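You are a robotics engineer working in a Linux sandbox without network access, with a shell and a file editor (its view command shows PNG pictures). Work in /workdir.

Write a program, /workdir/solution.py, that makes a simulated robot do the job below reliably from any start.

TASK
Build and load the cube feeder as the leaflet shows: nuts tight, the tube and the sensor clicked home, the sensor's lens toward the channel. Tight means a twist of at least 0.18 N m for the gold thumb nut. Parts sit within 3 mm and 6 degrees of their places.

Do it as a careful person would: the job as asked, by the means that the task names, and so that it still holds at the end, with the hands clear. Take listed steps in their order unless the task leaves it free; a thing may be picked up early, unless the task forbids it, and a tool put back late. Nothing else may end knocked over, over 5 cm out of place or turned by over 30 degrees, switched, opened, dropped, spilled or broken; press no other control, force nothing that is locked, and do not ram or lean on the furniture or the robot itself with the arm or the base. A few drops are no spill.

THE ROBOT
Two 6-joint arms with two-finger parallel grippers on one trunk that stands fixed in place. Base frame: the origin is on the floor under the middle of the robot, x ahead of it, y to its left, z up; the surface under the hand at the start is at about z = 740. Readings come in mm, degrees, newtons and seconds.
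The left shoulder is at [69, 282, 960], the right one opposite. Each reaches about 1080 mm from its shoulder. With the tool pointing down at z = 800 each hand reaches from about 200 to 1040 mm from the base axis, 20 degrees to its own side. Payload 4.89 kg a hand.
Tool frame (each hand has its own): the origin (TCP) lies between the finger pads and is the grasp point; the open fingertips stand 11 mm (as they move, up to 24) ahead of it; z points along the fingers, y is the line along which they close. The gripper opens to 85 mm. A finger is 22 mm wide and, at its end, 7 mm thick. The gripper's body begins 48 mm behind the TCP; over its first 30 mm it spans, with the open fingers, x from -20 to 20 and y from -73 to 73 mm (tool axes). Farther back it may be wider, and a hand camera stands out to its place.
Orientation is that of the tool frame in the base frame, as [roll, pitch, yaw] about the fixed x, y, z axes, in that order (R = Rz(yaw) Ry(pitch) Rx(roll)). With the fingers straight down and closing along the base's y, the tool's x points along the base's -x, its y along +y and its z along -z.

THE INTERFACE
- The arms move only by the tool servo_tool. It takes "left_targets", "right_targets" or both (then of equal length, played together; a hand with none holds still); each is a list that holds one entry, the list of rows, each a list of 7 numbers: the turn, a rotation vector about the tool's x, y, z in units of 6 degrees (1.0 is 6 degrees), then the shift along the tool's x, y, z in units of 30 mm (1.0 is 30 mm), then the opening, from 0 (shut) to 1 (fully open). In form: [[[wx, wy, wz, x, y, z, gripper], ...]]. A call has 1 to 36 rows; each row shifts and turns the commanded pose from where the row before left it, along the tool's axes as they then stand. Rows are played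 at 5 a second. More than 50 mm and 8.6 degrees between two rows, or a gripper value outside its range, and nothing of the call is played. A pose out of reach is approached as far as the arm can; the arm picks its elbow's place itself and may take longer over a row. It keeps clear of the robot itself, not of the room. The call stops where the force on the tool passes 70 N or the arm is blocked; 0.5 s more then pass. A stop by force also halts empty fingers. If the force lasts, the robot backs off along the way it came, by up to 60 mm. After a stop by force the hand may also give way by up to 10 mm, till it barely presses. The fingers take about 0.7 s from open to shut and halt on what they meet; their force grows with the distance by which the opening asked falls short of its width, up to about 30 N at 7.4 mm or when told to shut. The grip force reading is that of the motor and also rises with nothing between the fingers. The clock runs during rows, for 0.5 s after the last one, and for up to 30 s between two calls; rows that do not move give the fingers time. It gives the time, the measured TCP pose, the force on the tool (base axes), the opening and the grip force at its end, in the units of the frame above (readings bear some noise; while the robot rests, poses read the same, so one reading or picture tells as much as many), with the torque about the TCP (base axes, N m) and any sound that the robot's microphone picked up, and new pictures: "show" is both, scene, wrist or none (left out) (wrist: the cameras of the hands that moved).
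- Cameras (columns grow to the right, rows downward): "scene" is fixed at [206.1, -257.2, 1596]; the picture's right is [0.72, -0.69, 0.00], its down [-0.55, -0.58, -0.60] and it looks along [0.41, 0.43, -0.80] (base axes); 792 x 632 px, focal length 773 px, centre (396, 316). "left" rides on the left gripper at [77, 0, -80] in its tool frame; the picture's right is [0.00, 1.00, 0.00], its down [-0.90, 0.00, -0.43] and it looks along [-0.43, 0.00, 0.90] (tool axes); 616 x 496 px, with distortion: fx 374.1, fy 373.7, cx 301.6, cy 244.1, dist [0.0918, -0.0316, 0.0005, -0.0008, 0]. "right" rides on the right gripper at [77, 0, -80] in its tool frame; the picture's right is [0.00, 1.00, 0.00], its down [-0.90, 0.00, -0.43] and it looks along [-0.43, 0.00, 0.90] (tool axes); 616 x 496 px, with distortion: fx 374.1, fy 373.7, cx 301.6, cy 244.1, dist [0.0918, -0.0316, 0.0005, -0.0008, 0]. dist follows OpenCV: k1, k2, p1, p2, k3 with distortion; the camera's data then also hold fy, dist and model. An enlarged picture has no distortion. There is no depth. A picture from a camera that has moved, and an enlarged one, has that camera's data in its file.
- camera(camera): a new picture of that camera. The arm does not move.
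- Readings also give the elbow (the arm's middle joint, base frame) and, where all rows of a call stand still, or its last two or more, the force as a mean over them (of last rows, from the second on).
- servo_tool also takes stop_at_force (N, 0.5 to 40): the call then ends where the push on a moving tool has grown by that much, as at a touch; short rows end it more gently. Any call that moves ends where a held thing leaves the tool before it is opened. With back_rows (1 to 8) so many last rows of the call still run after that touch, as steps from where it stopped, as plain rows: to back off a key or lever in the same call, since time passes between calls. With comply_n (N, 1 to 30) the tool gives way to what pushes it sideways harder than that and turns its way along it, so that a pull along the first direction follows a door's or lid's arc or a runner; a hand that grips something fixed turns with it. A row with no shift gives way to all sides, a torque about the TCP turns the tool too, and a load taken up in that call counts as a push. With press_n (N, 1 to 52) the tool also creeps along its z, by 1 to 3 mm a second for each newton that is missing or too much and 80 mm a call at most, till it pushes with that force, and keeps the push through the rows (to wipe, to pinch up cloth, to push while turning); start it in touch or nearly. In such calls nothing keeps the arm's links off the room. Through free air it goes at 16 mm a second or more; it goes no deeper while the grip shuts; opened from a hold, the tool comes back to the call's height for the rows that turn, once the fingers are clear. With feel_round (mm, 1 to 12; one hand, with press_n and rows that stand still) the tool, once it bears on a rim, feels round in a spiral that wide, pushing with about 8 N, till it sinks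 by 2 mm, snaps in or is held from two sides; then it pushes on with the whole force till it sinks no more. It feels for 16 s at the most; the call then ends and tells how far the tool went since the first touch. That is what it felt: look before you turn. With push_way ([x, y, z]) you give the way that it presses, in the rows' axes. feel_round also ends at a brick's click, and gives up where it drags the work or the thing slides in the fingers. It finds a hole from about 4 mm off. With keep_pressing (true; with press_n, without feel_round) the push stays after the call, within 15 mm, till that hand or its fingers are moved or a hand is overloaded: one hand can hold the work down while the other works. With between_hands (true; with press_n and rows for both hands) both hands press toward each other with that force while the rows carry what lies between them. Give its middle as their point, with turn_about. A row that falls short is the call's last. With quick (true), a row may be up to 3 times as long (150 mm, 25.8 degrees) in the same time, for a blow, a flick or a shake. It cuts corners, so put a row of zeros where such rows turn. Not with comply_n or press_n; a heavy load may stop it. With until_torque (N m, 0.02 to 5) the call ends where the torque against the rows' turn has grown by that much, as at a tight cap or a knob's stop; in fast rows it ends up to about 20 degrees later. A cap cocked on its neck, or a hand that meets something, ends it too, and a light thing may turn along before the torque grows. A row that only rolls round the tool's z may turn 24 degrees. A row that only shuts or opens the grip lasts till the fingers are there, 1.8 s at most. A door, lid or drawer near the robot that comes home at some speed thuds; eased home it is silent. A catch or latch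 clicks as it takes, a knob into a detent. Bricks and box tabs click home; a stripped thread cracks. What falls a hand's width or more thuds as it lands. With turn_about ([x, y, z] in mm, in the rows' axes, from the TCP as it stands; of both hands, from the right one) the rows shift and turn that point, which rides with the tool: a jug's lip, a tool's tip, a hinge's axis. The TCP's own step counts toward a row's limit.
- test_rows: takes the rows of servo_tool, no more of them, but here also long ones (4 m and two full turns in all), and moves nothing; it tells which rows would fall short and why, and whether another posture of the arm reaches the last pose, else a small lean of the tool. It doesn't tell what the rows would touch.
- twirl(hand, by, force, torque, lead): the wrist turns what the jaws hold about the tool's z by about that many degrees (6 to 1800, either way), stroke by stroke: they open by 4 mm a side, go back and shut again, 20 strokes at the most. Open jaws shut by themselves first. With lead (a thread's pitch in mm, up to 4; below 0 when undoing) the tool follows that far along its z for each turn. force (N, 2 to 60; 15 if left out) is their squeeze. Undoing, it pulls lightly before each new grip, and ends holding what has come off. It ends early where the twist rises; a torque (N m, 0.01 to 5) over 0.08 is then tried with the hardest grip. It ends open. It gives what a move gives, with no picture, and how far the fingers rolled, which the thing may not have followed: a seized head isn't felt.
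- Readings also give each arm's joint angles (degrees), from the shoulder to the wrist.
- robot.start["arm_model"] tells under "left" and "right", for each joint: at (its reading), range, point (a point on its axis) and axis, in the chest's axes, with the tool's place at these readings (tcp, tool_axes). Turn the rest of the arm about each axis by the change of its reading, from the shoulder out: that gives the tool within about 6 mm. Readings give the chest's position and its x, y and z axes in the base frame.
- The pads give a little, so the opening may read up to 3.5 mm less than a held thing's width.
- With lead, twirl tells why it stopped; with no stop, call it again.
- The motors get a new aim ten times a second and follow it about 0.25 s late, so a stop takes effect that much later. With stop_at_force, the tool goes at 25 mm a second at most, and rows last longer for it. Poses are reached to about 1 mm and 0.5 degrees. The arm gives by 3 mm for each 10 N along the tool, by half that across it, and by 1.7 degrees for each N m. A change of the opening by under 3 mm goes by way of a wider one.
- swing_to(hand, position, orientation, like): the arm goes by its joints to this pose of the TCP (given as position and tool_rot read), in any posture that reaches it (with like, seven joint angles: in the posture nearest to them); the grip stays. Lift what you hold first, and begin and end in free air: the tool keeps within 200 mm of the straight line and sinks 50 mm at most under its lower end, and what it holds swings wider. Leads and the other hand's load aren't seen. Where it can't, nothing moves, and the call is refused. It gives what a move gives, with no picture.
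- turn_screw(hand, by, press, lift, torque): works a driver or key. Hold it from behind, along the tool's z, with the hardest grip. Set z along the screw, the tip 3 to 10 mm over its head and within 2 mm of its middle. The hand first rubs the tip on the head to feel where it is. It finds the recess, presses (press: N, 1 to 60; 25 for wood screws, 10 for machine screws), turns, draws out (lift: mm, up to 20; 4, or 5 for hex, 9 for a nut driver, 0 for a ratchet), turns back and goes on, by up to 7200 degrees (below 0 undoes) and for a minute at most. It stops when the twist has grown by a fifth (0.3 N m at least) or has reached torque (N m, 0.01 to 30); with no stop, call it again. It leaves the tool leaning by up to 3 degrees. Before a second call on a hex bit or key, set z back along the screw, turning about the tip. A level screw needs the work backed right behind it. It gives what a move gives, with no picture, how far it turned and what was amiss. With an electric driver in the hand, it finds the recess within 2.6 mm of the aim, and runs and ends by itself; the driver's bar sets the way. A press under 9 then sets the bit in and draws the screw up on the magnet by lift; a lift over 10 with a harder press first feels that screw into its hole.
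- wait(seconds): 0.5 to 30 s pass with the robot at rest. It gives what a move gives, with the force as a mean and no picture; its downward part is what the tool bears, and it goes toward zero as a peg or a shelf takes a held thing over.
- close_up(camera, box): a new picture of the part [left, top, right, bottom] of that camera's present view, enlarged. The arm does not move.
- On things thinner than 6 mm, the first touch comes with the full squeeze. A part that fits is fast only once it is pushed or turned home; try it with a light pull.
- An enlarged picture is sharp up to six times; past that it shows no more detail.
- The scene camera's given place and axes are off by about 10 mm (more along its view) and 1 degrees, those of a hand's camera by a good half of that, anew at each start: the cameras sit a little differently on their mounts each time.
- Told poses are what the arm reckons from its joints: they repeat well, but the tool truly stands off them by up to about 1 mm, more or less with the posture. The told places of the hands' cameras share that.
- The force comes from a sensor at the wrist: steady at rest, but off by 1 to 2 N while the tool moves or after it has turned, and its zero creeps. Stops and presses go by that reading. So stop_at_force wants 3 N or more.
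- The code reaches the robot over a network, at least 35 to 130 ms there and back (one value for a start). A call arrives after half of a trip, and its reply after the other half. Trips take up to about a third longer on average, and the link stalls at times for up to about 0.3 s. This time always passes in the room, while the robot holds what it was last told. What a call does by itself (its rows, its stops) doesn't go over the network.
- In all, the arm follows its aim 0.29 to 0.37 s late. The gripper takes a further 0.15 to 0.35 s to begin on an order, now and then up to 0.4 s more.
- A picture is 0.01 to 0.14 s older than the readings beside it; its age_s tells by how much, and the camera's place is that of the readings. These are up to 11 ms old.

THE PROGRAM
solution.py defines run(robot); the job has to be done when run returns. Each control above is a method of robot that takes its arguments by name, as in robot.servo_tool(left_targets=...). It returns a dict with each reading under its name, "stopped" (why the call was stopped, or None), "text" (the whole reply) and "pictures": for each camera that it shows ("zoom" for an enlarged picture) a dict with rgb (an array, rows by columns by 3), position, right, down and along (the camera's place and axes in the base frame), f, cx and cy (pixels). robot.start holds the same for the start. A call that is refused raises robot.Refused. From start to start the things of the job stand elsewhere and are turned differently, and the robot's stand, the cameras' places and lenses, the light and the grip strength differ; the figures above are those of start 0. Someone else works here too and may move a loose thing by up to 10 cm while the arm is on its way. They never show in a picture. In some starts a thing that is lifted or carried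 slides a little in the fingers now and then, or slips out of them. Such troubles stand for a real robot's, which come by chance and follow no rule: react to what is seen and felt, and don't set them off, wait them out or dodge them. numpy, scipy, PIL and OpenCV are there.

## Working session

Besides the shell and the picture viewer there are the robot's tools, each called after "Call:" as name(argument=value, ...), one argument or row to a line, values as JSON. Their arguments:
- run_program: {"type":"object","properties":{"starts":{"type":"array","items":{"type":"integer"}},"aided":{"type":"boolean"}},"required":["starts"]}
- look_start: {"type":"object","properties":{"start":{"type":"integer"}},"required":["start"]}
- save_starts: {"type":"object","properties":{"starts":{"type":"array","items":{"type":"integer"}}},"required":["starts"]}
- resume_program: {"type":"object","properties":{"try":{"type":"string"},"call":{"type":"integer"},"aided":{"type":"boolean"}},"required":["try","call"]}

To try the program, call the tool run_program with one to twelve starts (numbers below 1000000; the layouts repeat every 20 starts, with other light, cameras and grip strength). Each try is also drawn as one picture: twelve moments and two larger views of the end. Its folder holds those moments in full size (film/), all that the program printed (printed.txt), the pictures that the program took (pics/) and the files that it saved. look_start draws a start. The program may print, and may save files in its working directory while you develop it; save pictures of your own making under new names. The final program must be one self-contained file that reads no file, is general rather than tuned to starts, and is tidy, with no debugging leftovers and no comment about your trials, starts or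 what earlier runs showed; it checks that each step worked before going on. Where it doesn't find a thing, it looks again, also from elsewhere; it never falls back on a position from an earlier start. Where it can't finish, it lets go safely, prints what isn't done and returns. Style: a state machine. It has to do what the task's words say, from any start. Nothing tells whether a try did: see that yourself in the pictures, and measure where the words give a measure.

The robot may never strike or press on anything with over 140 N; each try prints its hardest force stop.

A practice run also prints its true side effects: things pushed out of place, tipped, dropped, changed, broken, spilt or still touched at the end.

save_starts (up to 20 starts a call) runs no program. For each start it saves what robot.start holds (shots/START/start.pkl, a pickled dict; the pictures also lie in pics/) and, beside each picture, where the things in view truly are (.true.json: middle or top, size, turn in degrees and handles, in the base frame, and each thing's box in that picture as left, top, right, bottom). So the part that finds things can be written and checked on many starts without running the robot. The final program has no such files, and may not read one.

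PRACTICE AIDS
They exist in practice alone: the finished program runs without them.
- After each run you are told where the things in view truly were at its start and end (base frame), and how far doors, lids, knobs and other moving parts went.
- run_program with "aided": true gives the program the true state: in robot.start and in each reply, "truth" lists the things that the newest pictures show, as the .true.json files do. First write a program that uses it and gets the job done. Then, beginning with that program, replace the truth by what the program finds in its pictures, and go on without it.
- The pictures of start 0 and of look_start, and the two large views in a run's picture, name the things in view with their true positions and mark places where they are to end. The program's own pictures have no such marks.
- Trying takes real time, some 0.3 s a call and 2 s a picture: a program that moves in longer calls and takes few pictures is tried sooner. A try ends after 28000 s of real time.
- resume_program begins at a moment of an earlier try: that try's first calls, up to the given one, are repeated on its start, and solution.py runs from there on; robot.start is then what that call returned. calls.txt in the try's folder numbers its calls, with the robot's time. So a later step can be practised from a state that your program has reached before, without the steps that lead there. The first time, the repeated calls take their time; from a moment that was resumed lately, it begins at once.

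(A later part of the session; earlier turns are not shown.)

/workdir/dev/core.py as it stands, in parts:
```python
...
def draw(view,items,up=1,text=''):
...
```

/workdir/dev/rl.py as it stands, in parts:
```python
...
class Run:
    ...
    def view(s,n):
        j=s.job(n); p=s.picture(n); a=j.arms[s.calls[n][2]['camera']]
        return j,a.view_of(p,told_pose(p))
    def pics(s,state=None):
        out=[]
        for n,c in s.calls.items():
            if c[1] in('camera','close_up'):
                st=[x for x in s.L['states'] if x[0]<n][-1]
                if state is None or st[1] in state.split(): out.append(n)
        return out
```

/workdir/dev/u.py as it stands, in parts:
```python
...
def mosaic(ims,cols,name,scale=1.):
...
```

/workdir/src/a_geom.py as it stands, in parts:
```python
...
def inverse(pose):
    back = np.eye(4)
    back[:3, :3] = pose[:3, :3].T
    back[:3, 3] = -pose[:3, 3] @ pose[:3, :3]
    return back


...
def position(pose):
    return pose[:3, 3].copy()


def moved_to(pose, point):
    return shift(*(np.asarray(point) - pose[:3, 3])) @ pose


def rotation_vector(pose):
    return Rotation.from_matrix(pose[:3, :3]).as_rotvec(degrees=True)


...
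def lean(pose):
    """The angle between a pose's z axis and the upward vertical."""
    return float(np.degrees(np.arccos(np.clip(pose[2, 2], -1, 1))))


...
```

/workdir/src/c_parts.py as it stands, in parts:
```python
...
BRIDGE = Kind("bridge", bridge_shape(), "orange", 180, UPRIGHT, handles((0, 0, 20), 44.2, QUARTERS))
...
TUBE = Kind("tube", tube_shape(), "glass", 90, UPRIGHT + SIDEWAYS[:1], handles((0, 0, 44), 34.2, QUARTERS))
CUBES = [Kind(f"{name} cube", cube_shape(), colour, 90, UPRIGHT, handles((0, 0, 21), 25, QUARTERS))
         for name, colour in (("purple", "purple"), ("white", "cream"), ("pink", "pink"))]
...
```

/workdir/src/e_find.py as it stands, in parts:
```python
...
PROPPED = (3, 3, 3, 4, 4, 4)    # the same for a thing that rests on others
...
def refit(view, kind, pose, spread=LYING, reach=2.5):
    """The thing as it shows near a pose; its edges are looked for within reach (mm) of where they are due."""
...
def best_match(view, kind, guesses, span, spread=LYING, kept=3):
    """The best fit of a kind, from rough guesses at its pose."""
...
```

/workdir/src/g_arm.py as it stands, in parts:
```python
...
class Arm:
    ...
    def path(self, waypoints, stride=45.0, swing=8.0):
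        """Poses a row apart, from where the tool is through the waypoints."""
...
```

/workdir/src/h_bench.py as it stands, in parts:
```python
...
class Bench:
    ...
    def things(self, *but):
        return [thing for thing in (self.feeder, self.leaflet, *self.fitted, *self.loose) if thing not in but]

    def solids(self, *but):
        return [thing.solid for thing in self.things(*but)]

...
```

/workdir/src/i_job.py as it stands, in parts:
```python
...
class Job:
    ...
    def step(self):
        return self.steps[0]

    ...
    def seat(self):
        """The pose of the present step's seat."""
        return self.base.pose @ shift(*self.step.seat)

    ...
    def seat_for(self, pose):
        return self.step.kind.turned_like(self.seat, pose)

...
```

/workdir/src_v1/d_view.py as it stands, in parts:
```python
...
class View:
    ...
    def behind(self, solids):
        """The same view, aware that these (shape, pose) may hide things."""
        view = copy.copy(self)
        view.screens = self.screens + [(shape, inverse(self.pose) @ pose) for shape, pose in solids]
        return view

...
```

```bash
cd /workdir && ls pics | head -50; grep -h -o '"name": "[^"]*"' -r shots/*/pics/*.true.json | sort | uniq -c; for s in 0 1 2 3; do echo "--- $s"; grep -E "verify|plan |calibrated" runs/011_start$s/trace.txt | cut -c1-220; done
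```

```text
a.png
b.png
lefts.png
scenes0.png
scenes1.png
scenes2.png
scenes3.png
scenes4.png
scenesB.png
     60 "name": "blue pusher"
     27 "name": "feeder leaflet"
    120 "name": "gold thumb nut"
     60 "name": "green sensor"
     60 "name": "magazine tube"
     60 "name": "orange bridge"
     60 "name": "pink cube"
     60 "name": "purple cube"
      3 "name": "scrap tray"
     57 "name": "sensor stand"
     60 "name": "steel weight"
     60 "name": "white cube"
--- 0
   calibrated right [ 7.37  0.75 12.18] [-0.59  0.53 -0.24] [695.09 159.87 740.08] -89.92456439479453 0.16628783356416255
   calibrated left [ 0.58 -5.92  3.96] [-0.31 -0.42 -0.03] [695.45 159.33 740.4 ] -89.96683830545096 0.19880041627259978
   plan left pitch 0 twist 120 120 opening 42 cost 1.31 True
   verify pusher [695.6 207.  782.9] yaw -89.4 lean 1.5 e0.38 c0.95 [ 3.4  -0.55 -0.28] [-1.3  0.9  0.5] [0.85, 0.77, 0.5, 0.49, 0.53]
   verify pusher [695.6 205.4 779.8] yaw -90.0 lean 0.8 e0.83 c0.98 [ 5.32 -0.04 -3.49] [ 0.1  0.7 -0.1] [1.32, 0.94, 0.85, 0.64, 0.53]
   plan left pitch 0 twist 90 90 opening 42 cost 3.40 True
   verify pusher [694.5 211.2 783.8] yaw -90.4 lean 1.0 e0.86 c0.97 [-0.89 -0.67  0.35] [ 0.7  0.7 -0.5] [1.35, 1.16, 0.55, 0.57, 0.59]
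   plan left pitch 0 twist 90 90 opening 46 cost 0.17 True
   verify sensor [742.4  84.3 772.1] yaw -89.4 lean 0.2 e0.88 c0.92 [-0.02  0.62 -1.13] [0.2 0.1 0.6] [1.34, 1.34, 0.58]
   plan left pitch 0 twist 270 90 opening 68 cost 0.26 True
   verify bridge [695.4 159.3 795.9] yaw 90.2 lean 0.1 e0.78 c0.99 [-0.29  0.03 -0.81] [-0.  -0.1  0.1] [1.27, 1.26, 0.77, 0.81]
   plan right pitch 0 twist 30 120 opening 50 cost 1.82 True
   verify nut [638.6 159.9 800.7] yaw -89.0 lean 1.0 e0.98 c0.81 [-0.13 -0.38 -0.23] [-0.8  0.6  0.9] [1.39, 1.31, 0.63]
   plan left pitch 0 twist 0 90 opening 50 cost 1.92 True
   verify nut [750.9 159.2 800.8] yaw -120.4 lean 0.3 e0.93 c0.80 [ 0.37 -0.23 -0.61] [ 0.1 -0.3  0.6] [1.33, 1.36, 0.65]
   plan right pitch 0 twist 0 270 opening 58 cost 0.68 True
   verify tube [694.9 159.4 824.2] yaw 0.4 lean 0.0 e0.86 c0.11 [ 0.06 -0.03  0.05] [-0.   0.   0.3] [0.91, 0.43, 0.4]
   verify tube [695.  159.7 824.5] yaw 0.3 lean 0.0 e1.00 c0.34 [-0.06 -0.43  0.64] [ 0. -0. -0.] [1.17, 0.97, 0.68]
   plan left pitch 0 twist 0 270 opening 49 cost 2.12 True
   verify purple cube [695.2 159.3 804. ] yaw 0.2 lean 0.2 e1.00 c0.10 [-0.09  0.03 33.65] [-0.  -0.2  0.2] [0.86, 1.04, 0.75, 0.79, 1.05, 1.05, 0.55, 0.51, 0.74, 0.99, 0.99, 0.94, 0.77, 1.02, 1.03]
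   verify purple cube [695.2 159.  803.1] yaw 0.2 lean 0.2 e1.00 c0.08 [-0.06 -0.11 32.74] [ 0.1 -0.2  0.1] [0.67, 0.49, 0.76, 0.86, 1.04, 1.04, 0.53, 0.65, 0.83, 0.99, 0.88, 0.73, 0.81, 0.98, 0.89]
   verify purple cube [696.6 161.5 770.2] yaw 0.0 lean 0.2 e0.96 c0.03 [ 1.46  2.44 -0.  ] [-0.2 -0.1 -0. ] [0.97, 0.93, 0.74, 0.75, 1.03, 1.03, 0.53, 0.69, 0.7, 0.9, 0.96, 0.75, 0.92, 0.99, 0.99]
--- 1
   calibrated right [ 4.19 -1.46  5.64] [-0.29  0.19  0.01] [744.74 109.82 740.05] -89.89981132700119 0.16790178260607844
   calibrated left [-0.78 -2.16  1.78] [-0.18  0.46 -0.47] [744.84 110.71 739.66] -90.01465395022196 0.19955688807924374
   plan left pitch 0 twist 120 120 opening 42 cost 1.41 True
   verify pusher [744.4 161.9 782.3] yaw -89.5 lean 0.4 e0.91 c0.97 [ 0.09 -0.11 -0.24] [0.2 0.3 0.5] [1.39, 1.06, 0.59, 0.63, 0.67]
   plan left pitch 0 twist 0 0 opening 48 cost 0.34 True
   verify sensor [791.9  35.7 771.6] yaw -89.6 lean 1.1 e0.89 c0.96 [-0.26  0.11 -0.72] [0.1 1.  0.4] [1.37, 1.36, 0.58]
   plan left pitch 0 twist 0 0 opening 68 cost 0.35 True
   verify bridge [745.  110.3 795.3] yaw -89.7 lean 0.1 e0.94 c1.00 [ 0.28  0.21 -0.61] [-0.1 -0.   0.3] [1.44, 1.44, 0.98, 0.49]
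   plan right pitch 0 twist 30 120 opening 50 cost 1.84 True
   verify nut [689.  109.9 800.4] yaw -92.1 lean 0.7 e0.95 c0.81 [ 0.2   0.15 -0.51] [ 0.2 -0.7 -1.2] [1.35, 1.35, 0.58]
   plan left pitch 0 twist 300 90 opening 50 cost 1.74 True
   verify nut [801.  110.4 799.9] yaw -118.9 lean 0.6 e0.96 c0.79 [ 0.36  0.12 -0.81] [-0.4 -0.4  1.1] [1.36, 1.36, 0.66]
   plan right pitch 0 twist 0 90 opening 58 cost 0.93 True
   verify tube [744.7 109.7 824.5] yaw -0.1 lean 0.1 e1.00 c0.04 [-0.22 -0.03  0.73] [ 0.1 -0.  -0.5] [1.02, 0.56, 0.37]
   verify tube [745.2 109.8 824.5] yaw -0.0 lean 0.1 e1.00 c0.27 [-0.09 -0.33  0.85] [ 0.   0.1 -0.3] [1.14, 0.91, 0.58]
   verify tube [744.5 110.2 824.3] yaw -0.1 lean 0.1 e0.99 c0.15 [-0.14  0.27  0.7 ] [-0.1 -0.  -0.2] [1.07, 0.77, 0.68]
--- 2
   calibrated right [-1.47 -3.3   8.84] [ 0.08 -0.32  0.06] [794.85  10.13 740.2 ] -89.73709248298898 0.19310320200560674
   calibrated left [2.98 0.95 2.41] [ 0.04  0.12 -0.55] [795.51   9.43 741.14] -89.9773364107565 0.2066765111701553
   plan left pitch -15 twist 90 90 opening 42 cost 4.18 True
   verify pusher [796.   61.  783.5] yaw -90.6 lean 0.5 e0.88 c0.98 [ 0.04  0.86 -0.57] [ 0.3 -0.4 -0.6] [1.37, 1.1, 0.55, 0.61, 0.49]
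   plan left pitch -15 twist 0 0 opening 48 cost 4.09 True
   verify sensor [841.2 -64.9 775.2] yaw -92.1 lean 1.3 e0.71 c0.75 [-0.23 -0.16  1.4 ] [ 1.2 -0.5 -2.1] [1.08, 1.08, 0.69]
   plan left pitch 0 twist 270 90 opening 68 cost 0.26 True
   verify bridge [795.3   9.2 796.4] yaw 90.2 lean 0.1 e0.74 c0.99 [-0.25  0.06 -0.99] [-0.1 -0.1  0.1] [1.24, 1.28, 0.87, 0.8]
   plan right pitch 0 twist 0 120 opening 50 cost 1.83 True
   verify nut [738.9  10.  800.6] yaw -89.5 lean 0.3 e0.93 c0.79 [ 0.06  0.1  -0.66] [ 0.3 -0.   0.2] [1.32, 1.18, 0.63]
   plan right pitch 0 twist 0 30 opening 50 cost 8.32 False
   plan left pitch 0 twist 330 60 opening 50 cost 2.89 True
   verify nut [851.4   9.3 801.1] yaw -151.2 lean 0.5 e0.99 c0.79 [-0.18  0.1  -0.69] [ 0.3  0.4 -0.3] [1.39, 1.32, 0.61]
   plan right pitch 0 twist 0 270 opening 58 cost 0.45 True
   verify tube [794.4   9.6 824.3] yaw 0.1 lean 0.1 e0.97 c0.06 [ 0.04  0.02 -0.01] [-0.  -0.1 -0.2] [1.0, 0.67, 0.46]
   verify tube [794.6   9.6 824.2] yaw 0.1 lean 0.2 e0.99 c0.35 [-0.12 -0.54  0.54] [-0.1  0.2 -0.4] [1.17, 0.93, 0.75]
   plan left pitch 0 twist 0 270 opening 49 cost 2.44 True
   verify purple cube [796.9  10.1 769.8] yaw -0.1 lean 0.5 e0.97 c0.10 [ 1.49  0.63 -0.71] [ 0.5 -0.2 -0.1] [1.02, 1.06, 0.81, 1.03, 1.05, 1.05, 0.56, 0.71, 0.83, 0.97, 0.96, 0.53, 0.84, 1.01, 1.01]
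   verify purple cube [796.6   9.7 770.9] yaw 0.1 lean 0.5 e0.94 c0.08 [1.45 0.65 0.48] [0.5 0.  0. ] [0.98, 1.04, 0.77, 0.79, 1.04, 1.03, 0.54, 0.72, 0.91, 0.98, 0.85, 0.52, 0.69, 1.02, 0.94]
   verify purple cube [794.8   9.2 803.1] yaw -0.2 lean 0.2 e1.00 c0.07 [ 0.01  0.15 32.57] [-0.2 -0.  -0.3] [0.51, 1.03, 1.03, 0.86, 1.03, 1.03, 0.53, 0.73, 0.57, 0.76, 0.8, 0.52, 0.92, 0.94, 0.67]
--- 3
   calibrated right [-2.14  2.86  6.72] [-0.02  0.31 -0.47] [694.82 109.87 740.53] -89.8793070561567 0.1697929958773375
   calibrated left [ 3.69 -3.27  0.94] [0.08 0.59 0.08] [694.77 109.73 740.08] -89.85725613051093 0.20423178286148091
   plan left pitch 0 twist 90 90 opening 42 cost 2.21 True
   verify pusher [694.5 161.1 782.2] yaw -89.7 lean 0.3 e0.93 c0.98 [ 0.09 -0.11 -0.61] [ 0.3 -0.   0.1] [1.42, 1.11, 0.54, 0.61, 0.5]
   plan left pitch 0 twist 90 90 opening 46 cost 0.09 True
   verify sensor [741.5  34.7 771.6] yaw -89.7 lean 0.7 e0.87 c0.92 [-0.02 -0.07 -0.79] [-0.7  0.1  0.1] [1.33, 1.32, 0.57]
   plan left pitch 0 twist 270 90 opening 68 cost 0.06 True
   verify bridge [694.2 109.6 795.5] yaw 90.1 lean 0.1 e0.78 c0.97 [-0.03  0.52 -0.69] [ 0.1  0.1 -0. ] [1.27, 1.27, 0.82, 0.85]
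   plan right pitch 0 twist 0 120 opening 50 cost 1.83 True
   verify nut [638.9 109.6 801.1] yaw -90.9 lean 0.6 e0.98 c0.81 [ 0.26  0.07 -0.26] [-0.2 -0.6 -1. ] [1.38, 1.37, 0.57]
   plan right pitch 0 twist 0 120 opening 50 cost 2.67 True
   plan right pitch 0 twist 30 120 opening 50 cost 2.44 True
   verify nut [751.2 110.1 801. ] yaw -90.5 lean 1.5 e0.95 c0.79 [ 0.43 -0.35 -0.28] [-1.4  0.4 -0.8] [1.34, 1.33, 0.61]
   plan left pitch 0 twist 270 270 opening 58 cost 0.03 True
   verify tube [694.1 109.6 824.1] yaw 90.3 lean 0.2 e0.99 c0.05 [-0.01  0.36  0.56] [0.1 0.  0.1] [1.01, 0.73, 0.43]
   verify tube [693.8 109.6 824.3] yaw 90.2 lean 0.0 e0.99 c0.40 [-0.6   0.12  0.92] [ 0.  -0.  -0.1] [1.19, 0.8, 0.87]
   plan left pitch 0 twist 270 270 opening 49 cost 2.61 True
   verify purple cube [694.  109.9 803.2] yaw 90.2 lean 0.1 e1.00 c0.12 [-0.19  0.13 33.33] [ 0.  -0.1 -0. ] [0.94, 0.9, 0.89, 1.05, 1.06, 1.06, 0.56, 0.51, 0.92, 0.76, 1.01, 0.95, 1.04, 1.04, 1.03]
   verify purple cube [694.2 109.7 802.8] yaw 90.1 lean 0.2 e1.00 c0.08 [-0.17 -0.21 32.92] [ 0.2 -0.1 -0. ] [0.83, 0.67, 0.96, 0.88, 1.04, 1.04, 0.79, 0.7, 0.89, 0.93, 0.76, 0.94, 0.75, 0.77, 0.69]
   verify purple cube [695.5 109.4 769.7] yaw 90.9 lean 0.6 e0.97 c0.10 [-0.4  -1.49 -0.28] [-0.2  0.6  0.7] [1.02, 0.97, 0.88, 0.79, 1.04, 1.04, 0.55, 0.73, 0.74, 1.0, 0.96, 0.76, 0.71, 0.95, 1.03]
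```

View /workdir/runs/011_start2/film.png

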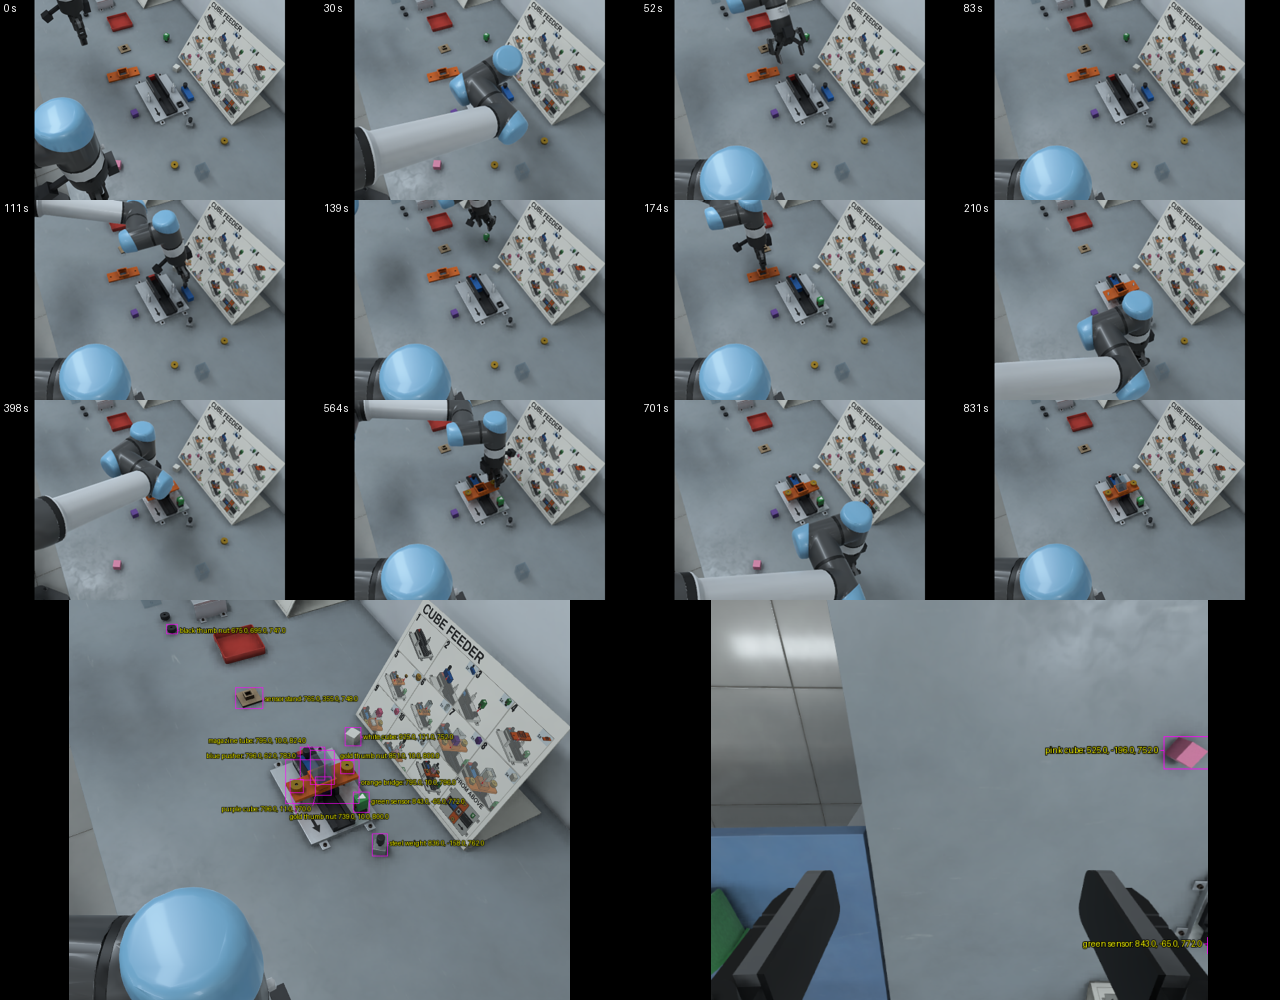

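```bash
cd /workdir/dev && cat > t5.py <<'E'
from rl import *
ims=[]
for s in (0,2,3):
    r=Run(f'011_start{s}')
    ns=[n for n in r.pics('VERIFY') if r.calls[n][1]=='close_up'][-4:]
    for n in ns:
        j,v=r.view(n); k=j.step.kind
        t=refit(v,k,j.seat_for(j.part.pose),(2,2,2,2,2,2)); ims.append(draw(v,[],1,f'{n} {j.state} {t.edges:.2f} {t.colour:.2f}'))
mosaic(ims,4,'a',.7)
E
rm -f ../pics/a.png; python t5.py;  sed -n '/== APPROACH/,/done: pusher/p' ../runs/011_start0/trace.txt | head -75| cut -c1-250
```

```text
== APPROACH @55 pusher
  #56 servo r n14  t104 p[480.3, -480.3, 1059.8] r[179.8, 0.0, -179.8] f[0.1, 0.2, -0.2] tz0.01 w85.2 g0 
  #57 servo l n16  t108 p[555.6, 281.1, 852.0] r[179.8, -0.3, 131.6] f[-2.1, 0.8, -1.2] tz0.10 w42.4 g0 
== GRASP @58 pusher
   track pusher [532.5 276.2 765.2] yaw -168.5 lean 0.0 e0.79 c0.96 [-0.04 -0.33  0.  ]
  #60 servo l n3  t110 p[555.0, 281.3, 836.7] r[179.8, 0.2, 131.6] f[-2.3, 0.2, -1.2] tz0.10 w42.4 g0 
  #61 servo l n9 {'stop_at_force': 6} t112 p[555.0, 281.3, 798.6] r[179.8, 0.2, 131.6] f[0.1, 0.3, -0.2] tz0.01 w42.4 g0 
   track pusher [532.  276.6 765.2] yaw -168.7 lean 0.0 e0.61 c0.97 [-0.54  0.45  0.  ]
  #63 servo l n1  t114 p[555.0, 281.3, 798.7] r[179.9, 0.1, 131.6] f[0.0, -0.1, 0.0] tz0.01 w17.6 g30 
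  #64 servo l n6 {'stop_at_force': 12} t116 p[554.8, 281.4, 823.2] r[-179.8, -0.2, 131.6] f[-0.2, 0.0, -0.5] tz-0.02 w17.6 g30 
== CARRY @64 pusher
   held pusher [532.1 276.2 788.9] yaw -168.2 lean 0.5 e0.79 c0.98 [-1.1  -0.41  0.87] [-0.  -0.7 -0.5]
  #66 servo l n17  t121 p[695.7, 234.2, 857.7] r[180.0, -0.4, -150.5] f[2.8, -0.8, 1.8] tz-0.17 w17.6 g30 
== ALIGN @66 pusher
   held pusher [695.9 210.9 823.5] yaw -90.2 lean 0.2 e0.84 c0.99 [ 0.17 -0.05 -0.09] [-0.   0.3 -0. ]
   base feeder [695.8 159.5 772.6] yaw -90.0 lean 0.0 e0.94 c0.61 [0.31 0.2  0.31]
  #69 servo l n4  t123 p[695.5, 234.0, 847.3] r[180.0, -0.4, -150.5] f[2.9, -0.7, 2.0] tz-0.17 w17.6 g30 
== INSERT @69 pusher
  #70 servo l n22 {'stop_at_force': 5.0} t126 p[695.3, 234.2, 833.9] r[180.0, -0.4, -150.5] f[0.1, -0.1, 0.0] tz0.00 w0.0 g24 stopped in row 11 (left hand): the held thing left the tool; the commanded pose is now the measured one
INSERT: the fingers are empty
== RECOVER @70 pusher
  #71 servo l n1  t127 p[695.4, 234.2, 833.8] r[180.0, -0.4, -150.5] f[0.0, 0.0, 0.0] tz0.00 w12.0 g0 
  #72 servo l n6  t129 p[695.7, 234.6, 889.6] r[180.0, -0.4, -150.5] f[-0.1, -0.4, -0.7] tz0.00 w12.0 g0 
== VERIFY @72 pusher
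  #73 servo l n6  t131 p[703.6, 215.2, 898.3] r[-180.0, 9.9, -150.5] f[0.7, -0.5, -0.6] tz0.01 w85.2 g0 
   base feeder [695.6 159.4 772.4] yaw -90.0 lean 0.0 e0.94 c0.90 [-0.13 -0.1  -0.26]
   verify pusher [695.6 207.  782.9] yaw -89.4 lean 1.5 e0.38 c0.95 [ 3.4  -0.55 -0.28] [-1.3  0.9  0.5] [0.85, 0.77, 0.5, 0.49, 0.53]
  #76 servo l n14  t135 p[696.3, 220.2, 898.1] r[-179.9, 9.9, -90.4] f[2.9, -1.0, 1.0] tz-0.03 w85.2 g0 
   base feeder [695.8 159.7 772.5] yaw -89.9 lean 0.0 e0.88 c0.00 [0.15 0.23 0.1 ]
   verify pusher [695.6 205.4 779.8] yaw -90.0 lean 0.8 e0.83 c0.98 [ 5.32 -0.04 -3.49] [ 0.1  0.7 -0.1] [1.32, 0.94, 0.85, 0.64, 0.53]
VERIFY: the pusher is not home
== SEARCH @78 pusher
== PLAN @78 pusher
   plan left pitch 0 twist 90 90 opening 42 cost 3.40 True
== APPROACH @78 pusher
  #79 servo l n18  t142 p[695.3, 227.3, 867.8] r[179.2, 0.2, -180.0] f[-1.6, 0.7, -0.9] tz0.05 w42.4 g0 
== GRASP @80 pusher
   track pusher [696.7 203.6 779.8] yaw -89.3 lean 0.8 e0.72 c0.97 [ 1.06 -1.85  0.  ]
  #82 servo l n3  t144 p[695.7, 225.6, 850.9] r[179.2, 0.2, -179.5] f[-1.3, 0.6, -1.1] tz0.05 w42.4 g0 
  #83 servo l n9 {'stop_at_force': 6} t146 p[696.4, 226.5, 812.8] r[179.2, 0.2, -179.5] f[0.2, -0.4, -0.1] tz0.01 w42.4 g0 
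   track pusher [697.5 203.6 779.8] yaw -89.5 lean 0.8 e0.64 c0.94 [0.85 0.   0.  ]
  #85 servo l n1  t148 p[696.4, 226.5, 813.0] r[179.2, 0.2, -179.1] f[0.0, -0.3, 0.5] tz0.00 w18.0 g29 
  #86 servo l n6 {'stop_at_force': 12} t150 p[696.2, 226.7, 838.1] r[179.2, 0.2, -179.1] f[0.3, -0.1, -0.8] tz-0.01 w18.0 g29 
== CARRY @86 pusher
   held pusher [694.7 203.5 808.2] yaw -89.3 lean 0.9 e0.81 c0.99 [ 2.38 -0.55 -3.31] [ 0.1 -0.5 -0.3]
  #88 servo l n6  t152 p[697.3, 234.4, 852.7] r[179.9, -0.3, -179.6] f[0.0, 0.0, -0.3] tz0.00 w18.0 g29 
== ALIGN @88 pusher
   held pusher [695.4 210.9 822.9] yaw -90.0 lean 0.6 e0.86 c0.98 [-0.3  -0.06  0.24] [ 0.1 -0.5  0.2]
   base feeder [695.  159.6 772.5] yaw -90.0 lean 0.0 e0.87 c0.88 [-0.8  -0.04  0.  ]
  #91 servo l n4  t155 p[697.4, 234.4, 843.5] r[179.9, -1.0, -179.6] f[0.1, -0.1, -0.4] tz0.00 w18.0 g30 
== INSERT @91 pusher
  #92 servo l n22 {'stop_at_force': 5.0} t160 p[696.7, 234.8, 813.2] r[179.9, -1.0, -179.6] f[0.2, 0.0, 0.9] tz0.00 w18.0 g30 stopped in row 22 (left hand): the force on the tool changed by as much as was asked; the commanded pose now lies on the row
   height 0.09 [-0.21 -0.56  0.09]
== RELEASE @92 pusher
  #93 servo l n1  t161 p[696.7, 234.8, 813.2] r[179.9, -1.0, -179.6] f[0.1, -0.1, 0.3] tz0.00 w30.0 g0 
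  #94 servo l n6  t163 p[697.5, 234.5, 867.9] r[179.9, -1.0, -179.6] f[0.2, 0.0, -0.4] tz0.00 w30.0 g0 
== VERIFY @94 pusher
  #95 servo l n6  t165 p[704.0, 211.2, 898.5] r[-180.0, 9.9, -179.6] f[0.4, -0.4, -0.7] tz0.00 w84.8 g0 
   base feeder [695.6 159.2 772.6] yaw -90.0 lean 0.0 e0.89 c0.90 [ 0.57 -0.38  0.16]
   verify pusher [694.5 211.2 783.8] yaw -90.4 lean 1.0 e0.86 c0.97 [-0.89 -0.67  0.35] [ 0.7  0.7 -0.5] [1.35, 1.16, 0.55, 0.57, 0.59]
done: pusher in the channel
== APPROACH @97 sensor
  #98 servo l n11  t170 p[679.9, 437.4, 841.2] r[179.8, -0.1, 142.8] f[-1.6, 0.8, -1.0] tz0.07 w46.0 g0 
== GRASP @99 sensor
   track sensor [678.2 437.8 762.5] yaw -127.0 lean 0.0 e0.90 c0.94 [-0.22 -0.58  0.  ]
  #101 servo l n3  t172 p[678.6, 437.4, 825.8] r[179.8, -0.1, 142.8] f[-1.6, 0.4, -1.0] tz0.07 w46.0 g0 
  #102 servo l n9 {'stop_at_force': 6} t174 p[679.1, 437.4, 787.0] r[179.8, -0.1, 142.8] f[0.0, -0.2, -0.1] tz0.01 w46.0 g0 
   track sensor [678.1 437.8 762.5] yaw -127.1 lean 0.0 e0.93 c0.93 [-0.02 -0.03  0.  ]
  #104 servo l n1  t176 p[679.1, 437.4, 787.0] r[179.8, -0.1, 142.8] f[0.0, -0.2, -0.3] tz0.01 w22.0 g29 
  #105 servo l n6 {'stop_at_force': 12} t178 p[679.1, 437.3, 812.3] r[179.8, -0.1, 142.8] f[-0.3, 0.3, -0.9] tz-0.02 w22.0 g30 
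== CARRY @105 sensor
   held sensor [678.6 437.5 787.5] yaw -127.4 lean 0.3 e0.93 c0.88 [-0.57 -0.16  0.25] [-0.2 -0.3  0.3]
  #107 servo l n18  t183 p[744.1, 84.8, 825.5] r[-179.7, -0.7, -179.8] f[1.2, -0.3, 0.9] tz-0.08 w22.0 g30 
== ALIGN @107 sensor
   held sensor [743.4  84.4 800.4] yaw -90.3 lean 1.7 e0.93 c0.90 [ 0.39 -0.08  0.34] [0.1 1.3 0.3]
```

View /workdir/pics/a.png

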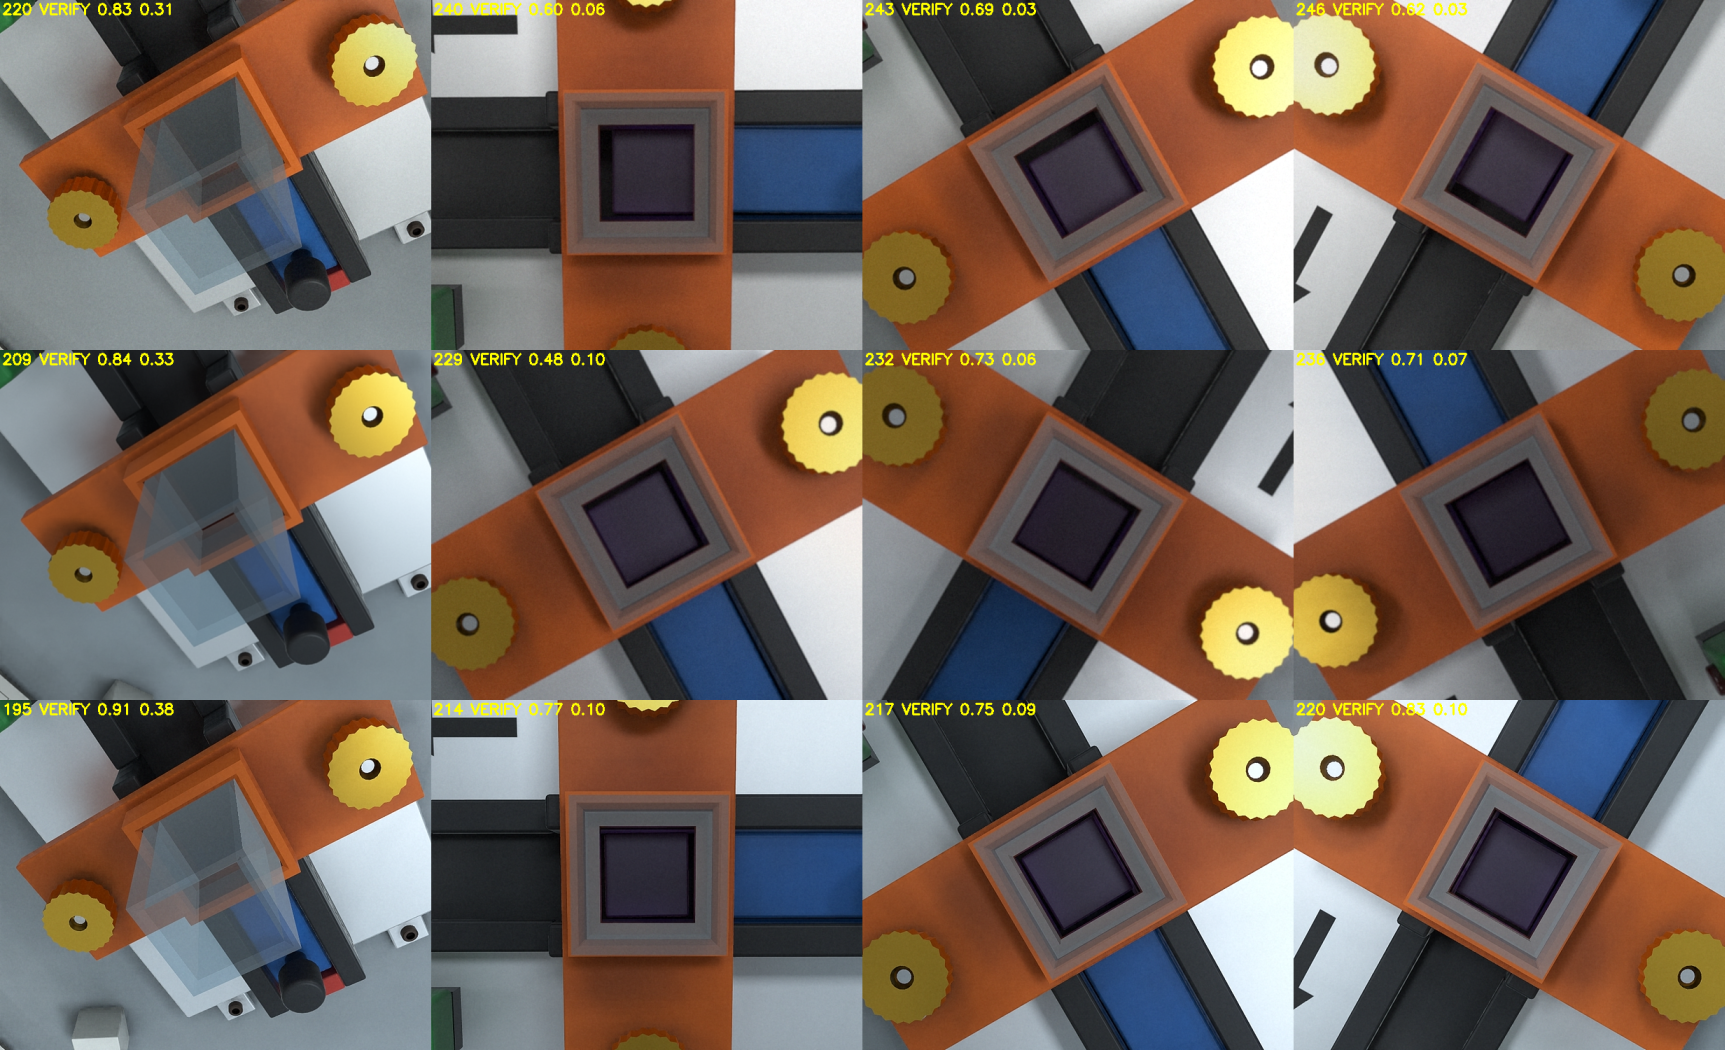

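```bash
cd /workdir/dev && grep -h "   held" ../runs/011_start*/trace.txt | awk '{print}' | sed 's/.*held //' | cut -c1-130 | sed -E 's/\[[^]]*\] yaw [-0-9.]* //' | sort -s -k1,1 | paste - - | cut -c1-200; cat > t6.py <<'E'
from rl import *
import sys
from collections import defaultdict
D=defaultdict(list)
for name in sys.argv[1:]:
  for d in sorted(glob.glob('/workdir/runs/'+name)):
    r=Run(os.path.basename(d))
    for n in r.pics('GRASP VERIFY'):
        if r.calls[n][1]!='close_up': continue
        j,v=r.view(n); k=j.step.kind
        if j.state=='VERIFY':
            if k in CUBES: continue
            pose=j.seat_for(j.part.pose); z=740+j.step.seat[2]+(45 if j.step.base is BRIDGE else 0)
            v=v.behind([t.solid for t in j.bench.things() if t.kind is not TUBE])
        else:
            pose=j.part.pose; z=740; v=v.behind(j.bench.solids(j.part))
            if pose[2,3]>745 or lean(pose)>5: continue
        t=best_match(v,k,[moved_to(pose,(*pose[:2,3],z))],4)
        if t.edges<.6: continue
        f=refit(v,k,t.pose,PROPPED,1)
        v.rgb=v.rgb.astype(np.uint8)
        D[k.name if k not in CUBES else 'cube'].append(dict(rgb=v.rgb,focal=v.focal,centre=v.centre,cam=v.pose,tint=v.tint,pose=t.pose,free=f.pose,state=j.state,dist=np.linalg.norm(t.middle-position(v.pose)),run=r.name,n=n,e=t.edges))
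for k,L in D.items():
    for lo,hi in((0,135),(135,180),(180,300)):
        S=[x for x in L if lo<x['dist']<=hi]
        if S:
            dz=[x['free'][2,3]-x['pose'][2,3] for x in S]; sw=[rotation_vector(x['free']@inverse(x['pose']))@x['cam'][:3,0] for x in S]
            print(k,lo,len(S),'dz %.2f +- %.2f swing %.2f +- %.2f e %.2f'%(np.mean(dz),np.std(dz),np.mean(sw),np.std(sw),np.mean([x['e'] for x in S])))
pickle.dump({k:[(x['run'],x['n'],x['pose']) for x in L] for k,L in D.items()},open('t6.pkl','wb'))
E
python t6.py '011*'
```

```text
bridge lean 0.0 e0.85 c0.97 [-0.16 -0.19  0.18] [0.  0.  0.1]	bridge lean 0.2 e0.89 c0.98 [-0.12 -0.05 -0.  ] [-0.1  0.1  0. ]
bridge lean 0.1 e0.93 c0.98 [-0.15  0.3   0.11] [-0.   0.1  0. ]	bridge lean 0.2 e0.96 c0.96 [ 0.04 -0.08 -0.01] [ 0.1 -0.   0.1]
bridge lean 0.1 e0.87 c0.96 [-0.3  -0.78  0.58] [ 0.  -0.1  0.1]	bridge lean 0.2 e0.91 c0.97 [ 0.04  0.   -0.24] [0.1 0.1 0. ]
bridge lean 0.2 e0.91 c0.99 [-0.28  0.03  0.36] [-0.1  0.1  0.1]	bridge lean 0.5 e0.91 c0.96 [ 0.07 -0.02 -0.07] [ 0.   0.1 -0. ]
nut lean 0.6 e0.96 c0.96 [ 0.08 -0.27  0.31] [0.  0.6 0.4]	nut lean 0.2 e0.99 c0.89 [-0.05  0.11 -0.07] [-0.  -0.4  0.4]
nut lean 0.5 e0.96 c0.93 [ 0.29 -0.28  0.08] [ 0.   0.5 -0.3]	nut lean 0.1 e0.97 c0.70 [-0.1   0.02 -0.04] [ 0.  -0.1 -0.1]
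nut lean 0.3 e0.97 c0.95 [ 0.12 -0.49 -0.33] [-0.  -0.3 -0.2]	nut lean 0.2 e1.00 c0.87 [ 0.15  0.1  -0.13] [-0.  -0.2 -0.3]
nut lean 0.1 e0.96 c0.93 [-0.44  0.15  0.37] [0.  0.1 0.1]	nut lean 0.2 e0.99 c0.71 [ 0.35  0.22 -0.01] [-0.   0.1  0.1]
nut lean 0.1 e1.00 c0.96 [-0.91 -0.46  1.01] [ 0.  -0.1  0.2]	nut lean 0.6 e0.99 c0.90 [-0.09  0.05 -0.03] [ 0.  -0.5  0. ]
nut lean 0.3 e0.99 c0.97 [-0.93 -0.54  1.01] [ 0.  -0.3  0.3]	nut lean 0.2 e0.99 c0.96 [0.   0.12 0.19] [0.  0.1 0.2]
nut lean 0.2 e1.00 c0.96 [-0.62 -0.66  0.31] [-0.  -0.3 -0.5]	nut lean 0.4 e1.00 c0.74 [-0.17  0.08  0.38] [-0.  -0.4 -0.2]
nut lean 0.0 e0.99 c0.97 [ 0.21 -0.19 -0.52] [-0.   0.  -0.2]	nut lean 0.4 e0.93 c0.88 [ 0.09  0.12 -0.18] [ 0.  -0.1 -0.2]
nut lean 0.3 e0.99 c0.96 [-0.31 -0.13  0.35] [-0.   0.3  0.1]	nut lean 0.4 e0.99 c0.74 [-0.08 -0.08  0.09] [ 0.  -0.2 -0.2]
purple cube lean 1.1 e1.00 c0.99 [ 0.52 -0.22  0.36] [0.  1.1 0.4]	purple cube lean 0.1 e1.00 c0.95 [-0.07  0.02  1.59] [-0.  -0.1 -0.3]
purple cube lean 1.0 e1.00 c1.00 [-0.68 -0.69  0.96] [0.  1.  0.7]	purple cube lean 0.1 e0.96 c0.99 [ 0.16 -0.17 -0.03] [-0.   0.   0.3]
purple cube lean 1.0 e0.98 c0.99 [-0.01 -0.03  0.26] [-0.   1.  -0.1]	purple cube lean 0.2 e1.00 c1.00 [ 0.15 -0.08  2.65] [-0.   0.2 -0. ]
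pusher lean 0.5 e0.79 c0.98 [-1.1  -0.41  0.87] [-0.  -0.7 -0.5]	pusher lean 0.2 e0.84 c0.99 [ 0.17 -0.05 -0.09] [-0.   0.3 -0. ]
pusher lean 0.9 e0.81 c0.99 [ 2.38 -0.55 -3.31] [ 0.1 -0.5 -0.3]	pusher lean 0.6 e0.86 c0.98 [-0.3  -0.06  0.24] [ 0.1 -0.5  0.2]
pusher lean 0.6 e0.84 c0.98 [-0.46  0.04  0.62] [ 0.1 -0.6 -0.4]	pusher lean 0.8 e0.87 c0.98 [ 0.3  -0.03 -0.1 ] [-0.   0.8  0.2]
pusher lean 1.9 e0.84 c0.99 [-1.29 -0.58  0.97] [ 0.1 -1.9  0.9]	pusher lean 0.7 e0.84 c0.98 [ 0.31 -0.12 -0.34] [0.  0.5 0.1]
pusher lean 1.4 e0.84 c0.98 [-0.59 -0.08  0.55] [ 0.  -1.4  0.6]	pusher lean 0.6 e0.81 c0.98 [0.41 0.07 0.08] [ 0.1  0.6 -0. ]
sensor lean 0.3 e0.93 c0.88 [-0.57 -0.16  0.25] [-0.2 -0.3  0.3]	sensor lean 1.7 e0.93 c0.90 [ 0.39 -0.08  0.34] [0.1 1.3 0.3]
sensor lean 2.4 e0.84 c0.94 [0.61 0.34 0.95] [-0.   2.4  0.3]	sensor lean 0.4 e0.78 c0.94 [ 0.51 -0.17 -0.81] [-0.  -0.3 -0. ]
sensor lean 1.7 e0.90 c0.93 [ 0.37 -0.61  0.12] [-0.2  1.7 -0.2]	sensor lean 1.3 e0.85 c0.82 [-0.5   0.28 -0.28] [-0.1 -1.   0. ]
sensor lean 1.1 e0.85 c0.92 [-1.33 -0.32  1.52] [ 0.   1.  -0.8]	sensor lean 0.8 e0.85 c0.91 [ 1.94  0.09 -0.91] [0.1 1.1 0.1]
tube lean 0.1 e1.00 c0.90 [-0.05 -0.2   0.03] [-0.1 -0.1 -0.1]	tube lean 0.1 e0.95 c0.40 [0.02 0.1  0.15] [-0.1  0.1  0.1]
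tube lean 0.0 e1.00 c0.81 [ 0.46 -0.32 -0.7 ] [ 0.  -0.  -0.1]	tube lean 0.4 e0.96 c0.34 [ 0.06 -0.02  0.1 ] [ 0.   0.1 -0. ]
tube lean 0.1 e0.99 c0.89 [-0.15 -0.55  0.72] [-0.  -0.1 -0.4]	tube lean 0.1 e0.95 c0.39 [0.14 0.09 0.04] [-0.   0.1 -0.1]
tube lean 0.0 e0.97 c0.90 [-0.03 -0.02  0.05] [-0. -0. -0.]	tube lean 0.0 e0.99 c0.39 [-0.02 -0.03  0.03] [ 0.  0. -0.]
pusher 0 2 dz -0.60 +- 0.15 swing -1.15 +- 0.09 e 0.75
pusher 135 4 dz -0.49 +- 0.29 swing -1.22 +- 0.31 e 0.75
pusher 180 8 dz -0.14 +- 0.41 swing -0.62 +- 0.43 e 0.83
sensor 0 3 dz -0.44 +- 0.23 swing 0.25 +- 0.47 e 0.89
sensor 135 3 dz -0.39 +- 0.73 swing 0.28 +- 0.18 e 0.86
sensor 180 6 dz -0.34 +- 0.72 swing 0.37 +- 0.50 e 0.84
bridge 0 4 dz 0.12 +- 0.46 swing -0.06 +- 0.09 e 0.83
bridge 135 4 dz -0.08 +- 0.54 swing -0.05 +- 0.06 e 0.89
bridge 180 4 dz -0.22 +- 0.40 swing -0.02 +- 0.07 e 0.83
nut 0 9 dz 0.52 +- 0.27 swing 0.33 +- 0.17 e 0.97
nut 135 9 dz 0.27 +- 0.21 swing 0.24 +- 0.11 e 0.98
nut 180 8 dz 0.21 +- 0.24 swing -0.08 +- 0.27 e 0.95
tube 0 4 dz 0.30 +- 0.10 swing -0.09 +- 0.05 e 0.96
tube 135 13 dz 0.28 +- 0.18 swing -0.01 +- 0.07 e 0.97
cube 0 3 dz 0.15 +- 0.28 swing -0.87 +- 0.20 e 0.92
cube 135 3 dz 0.05 +- 0.31 swing -0.55 +- 0.13 e 0.97
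```

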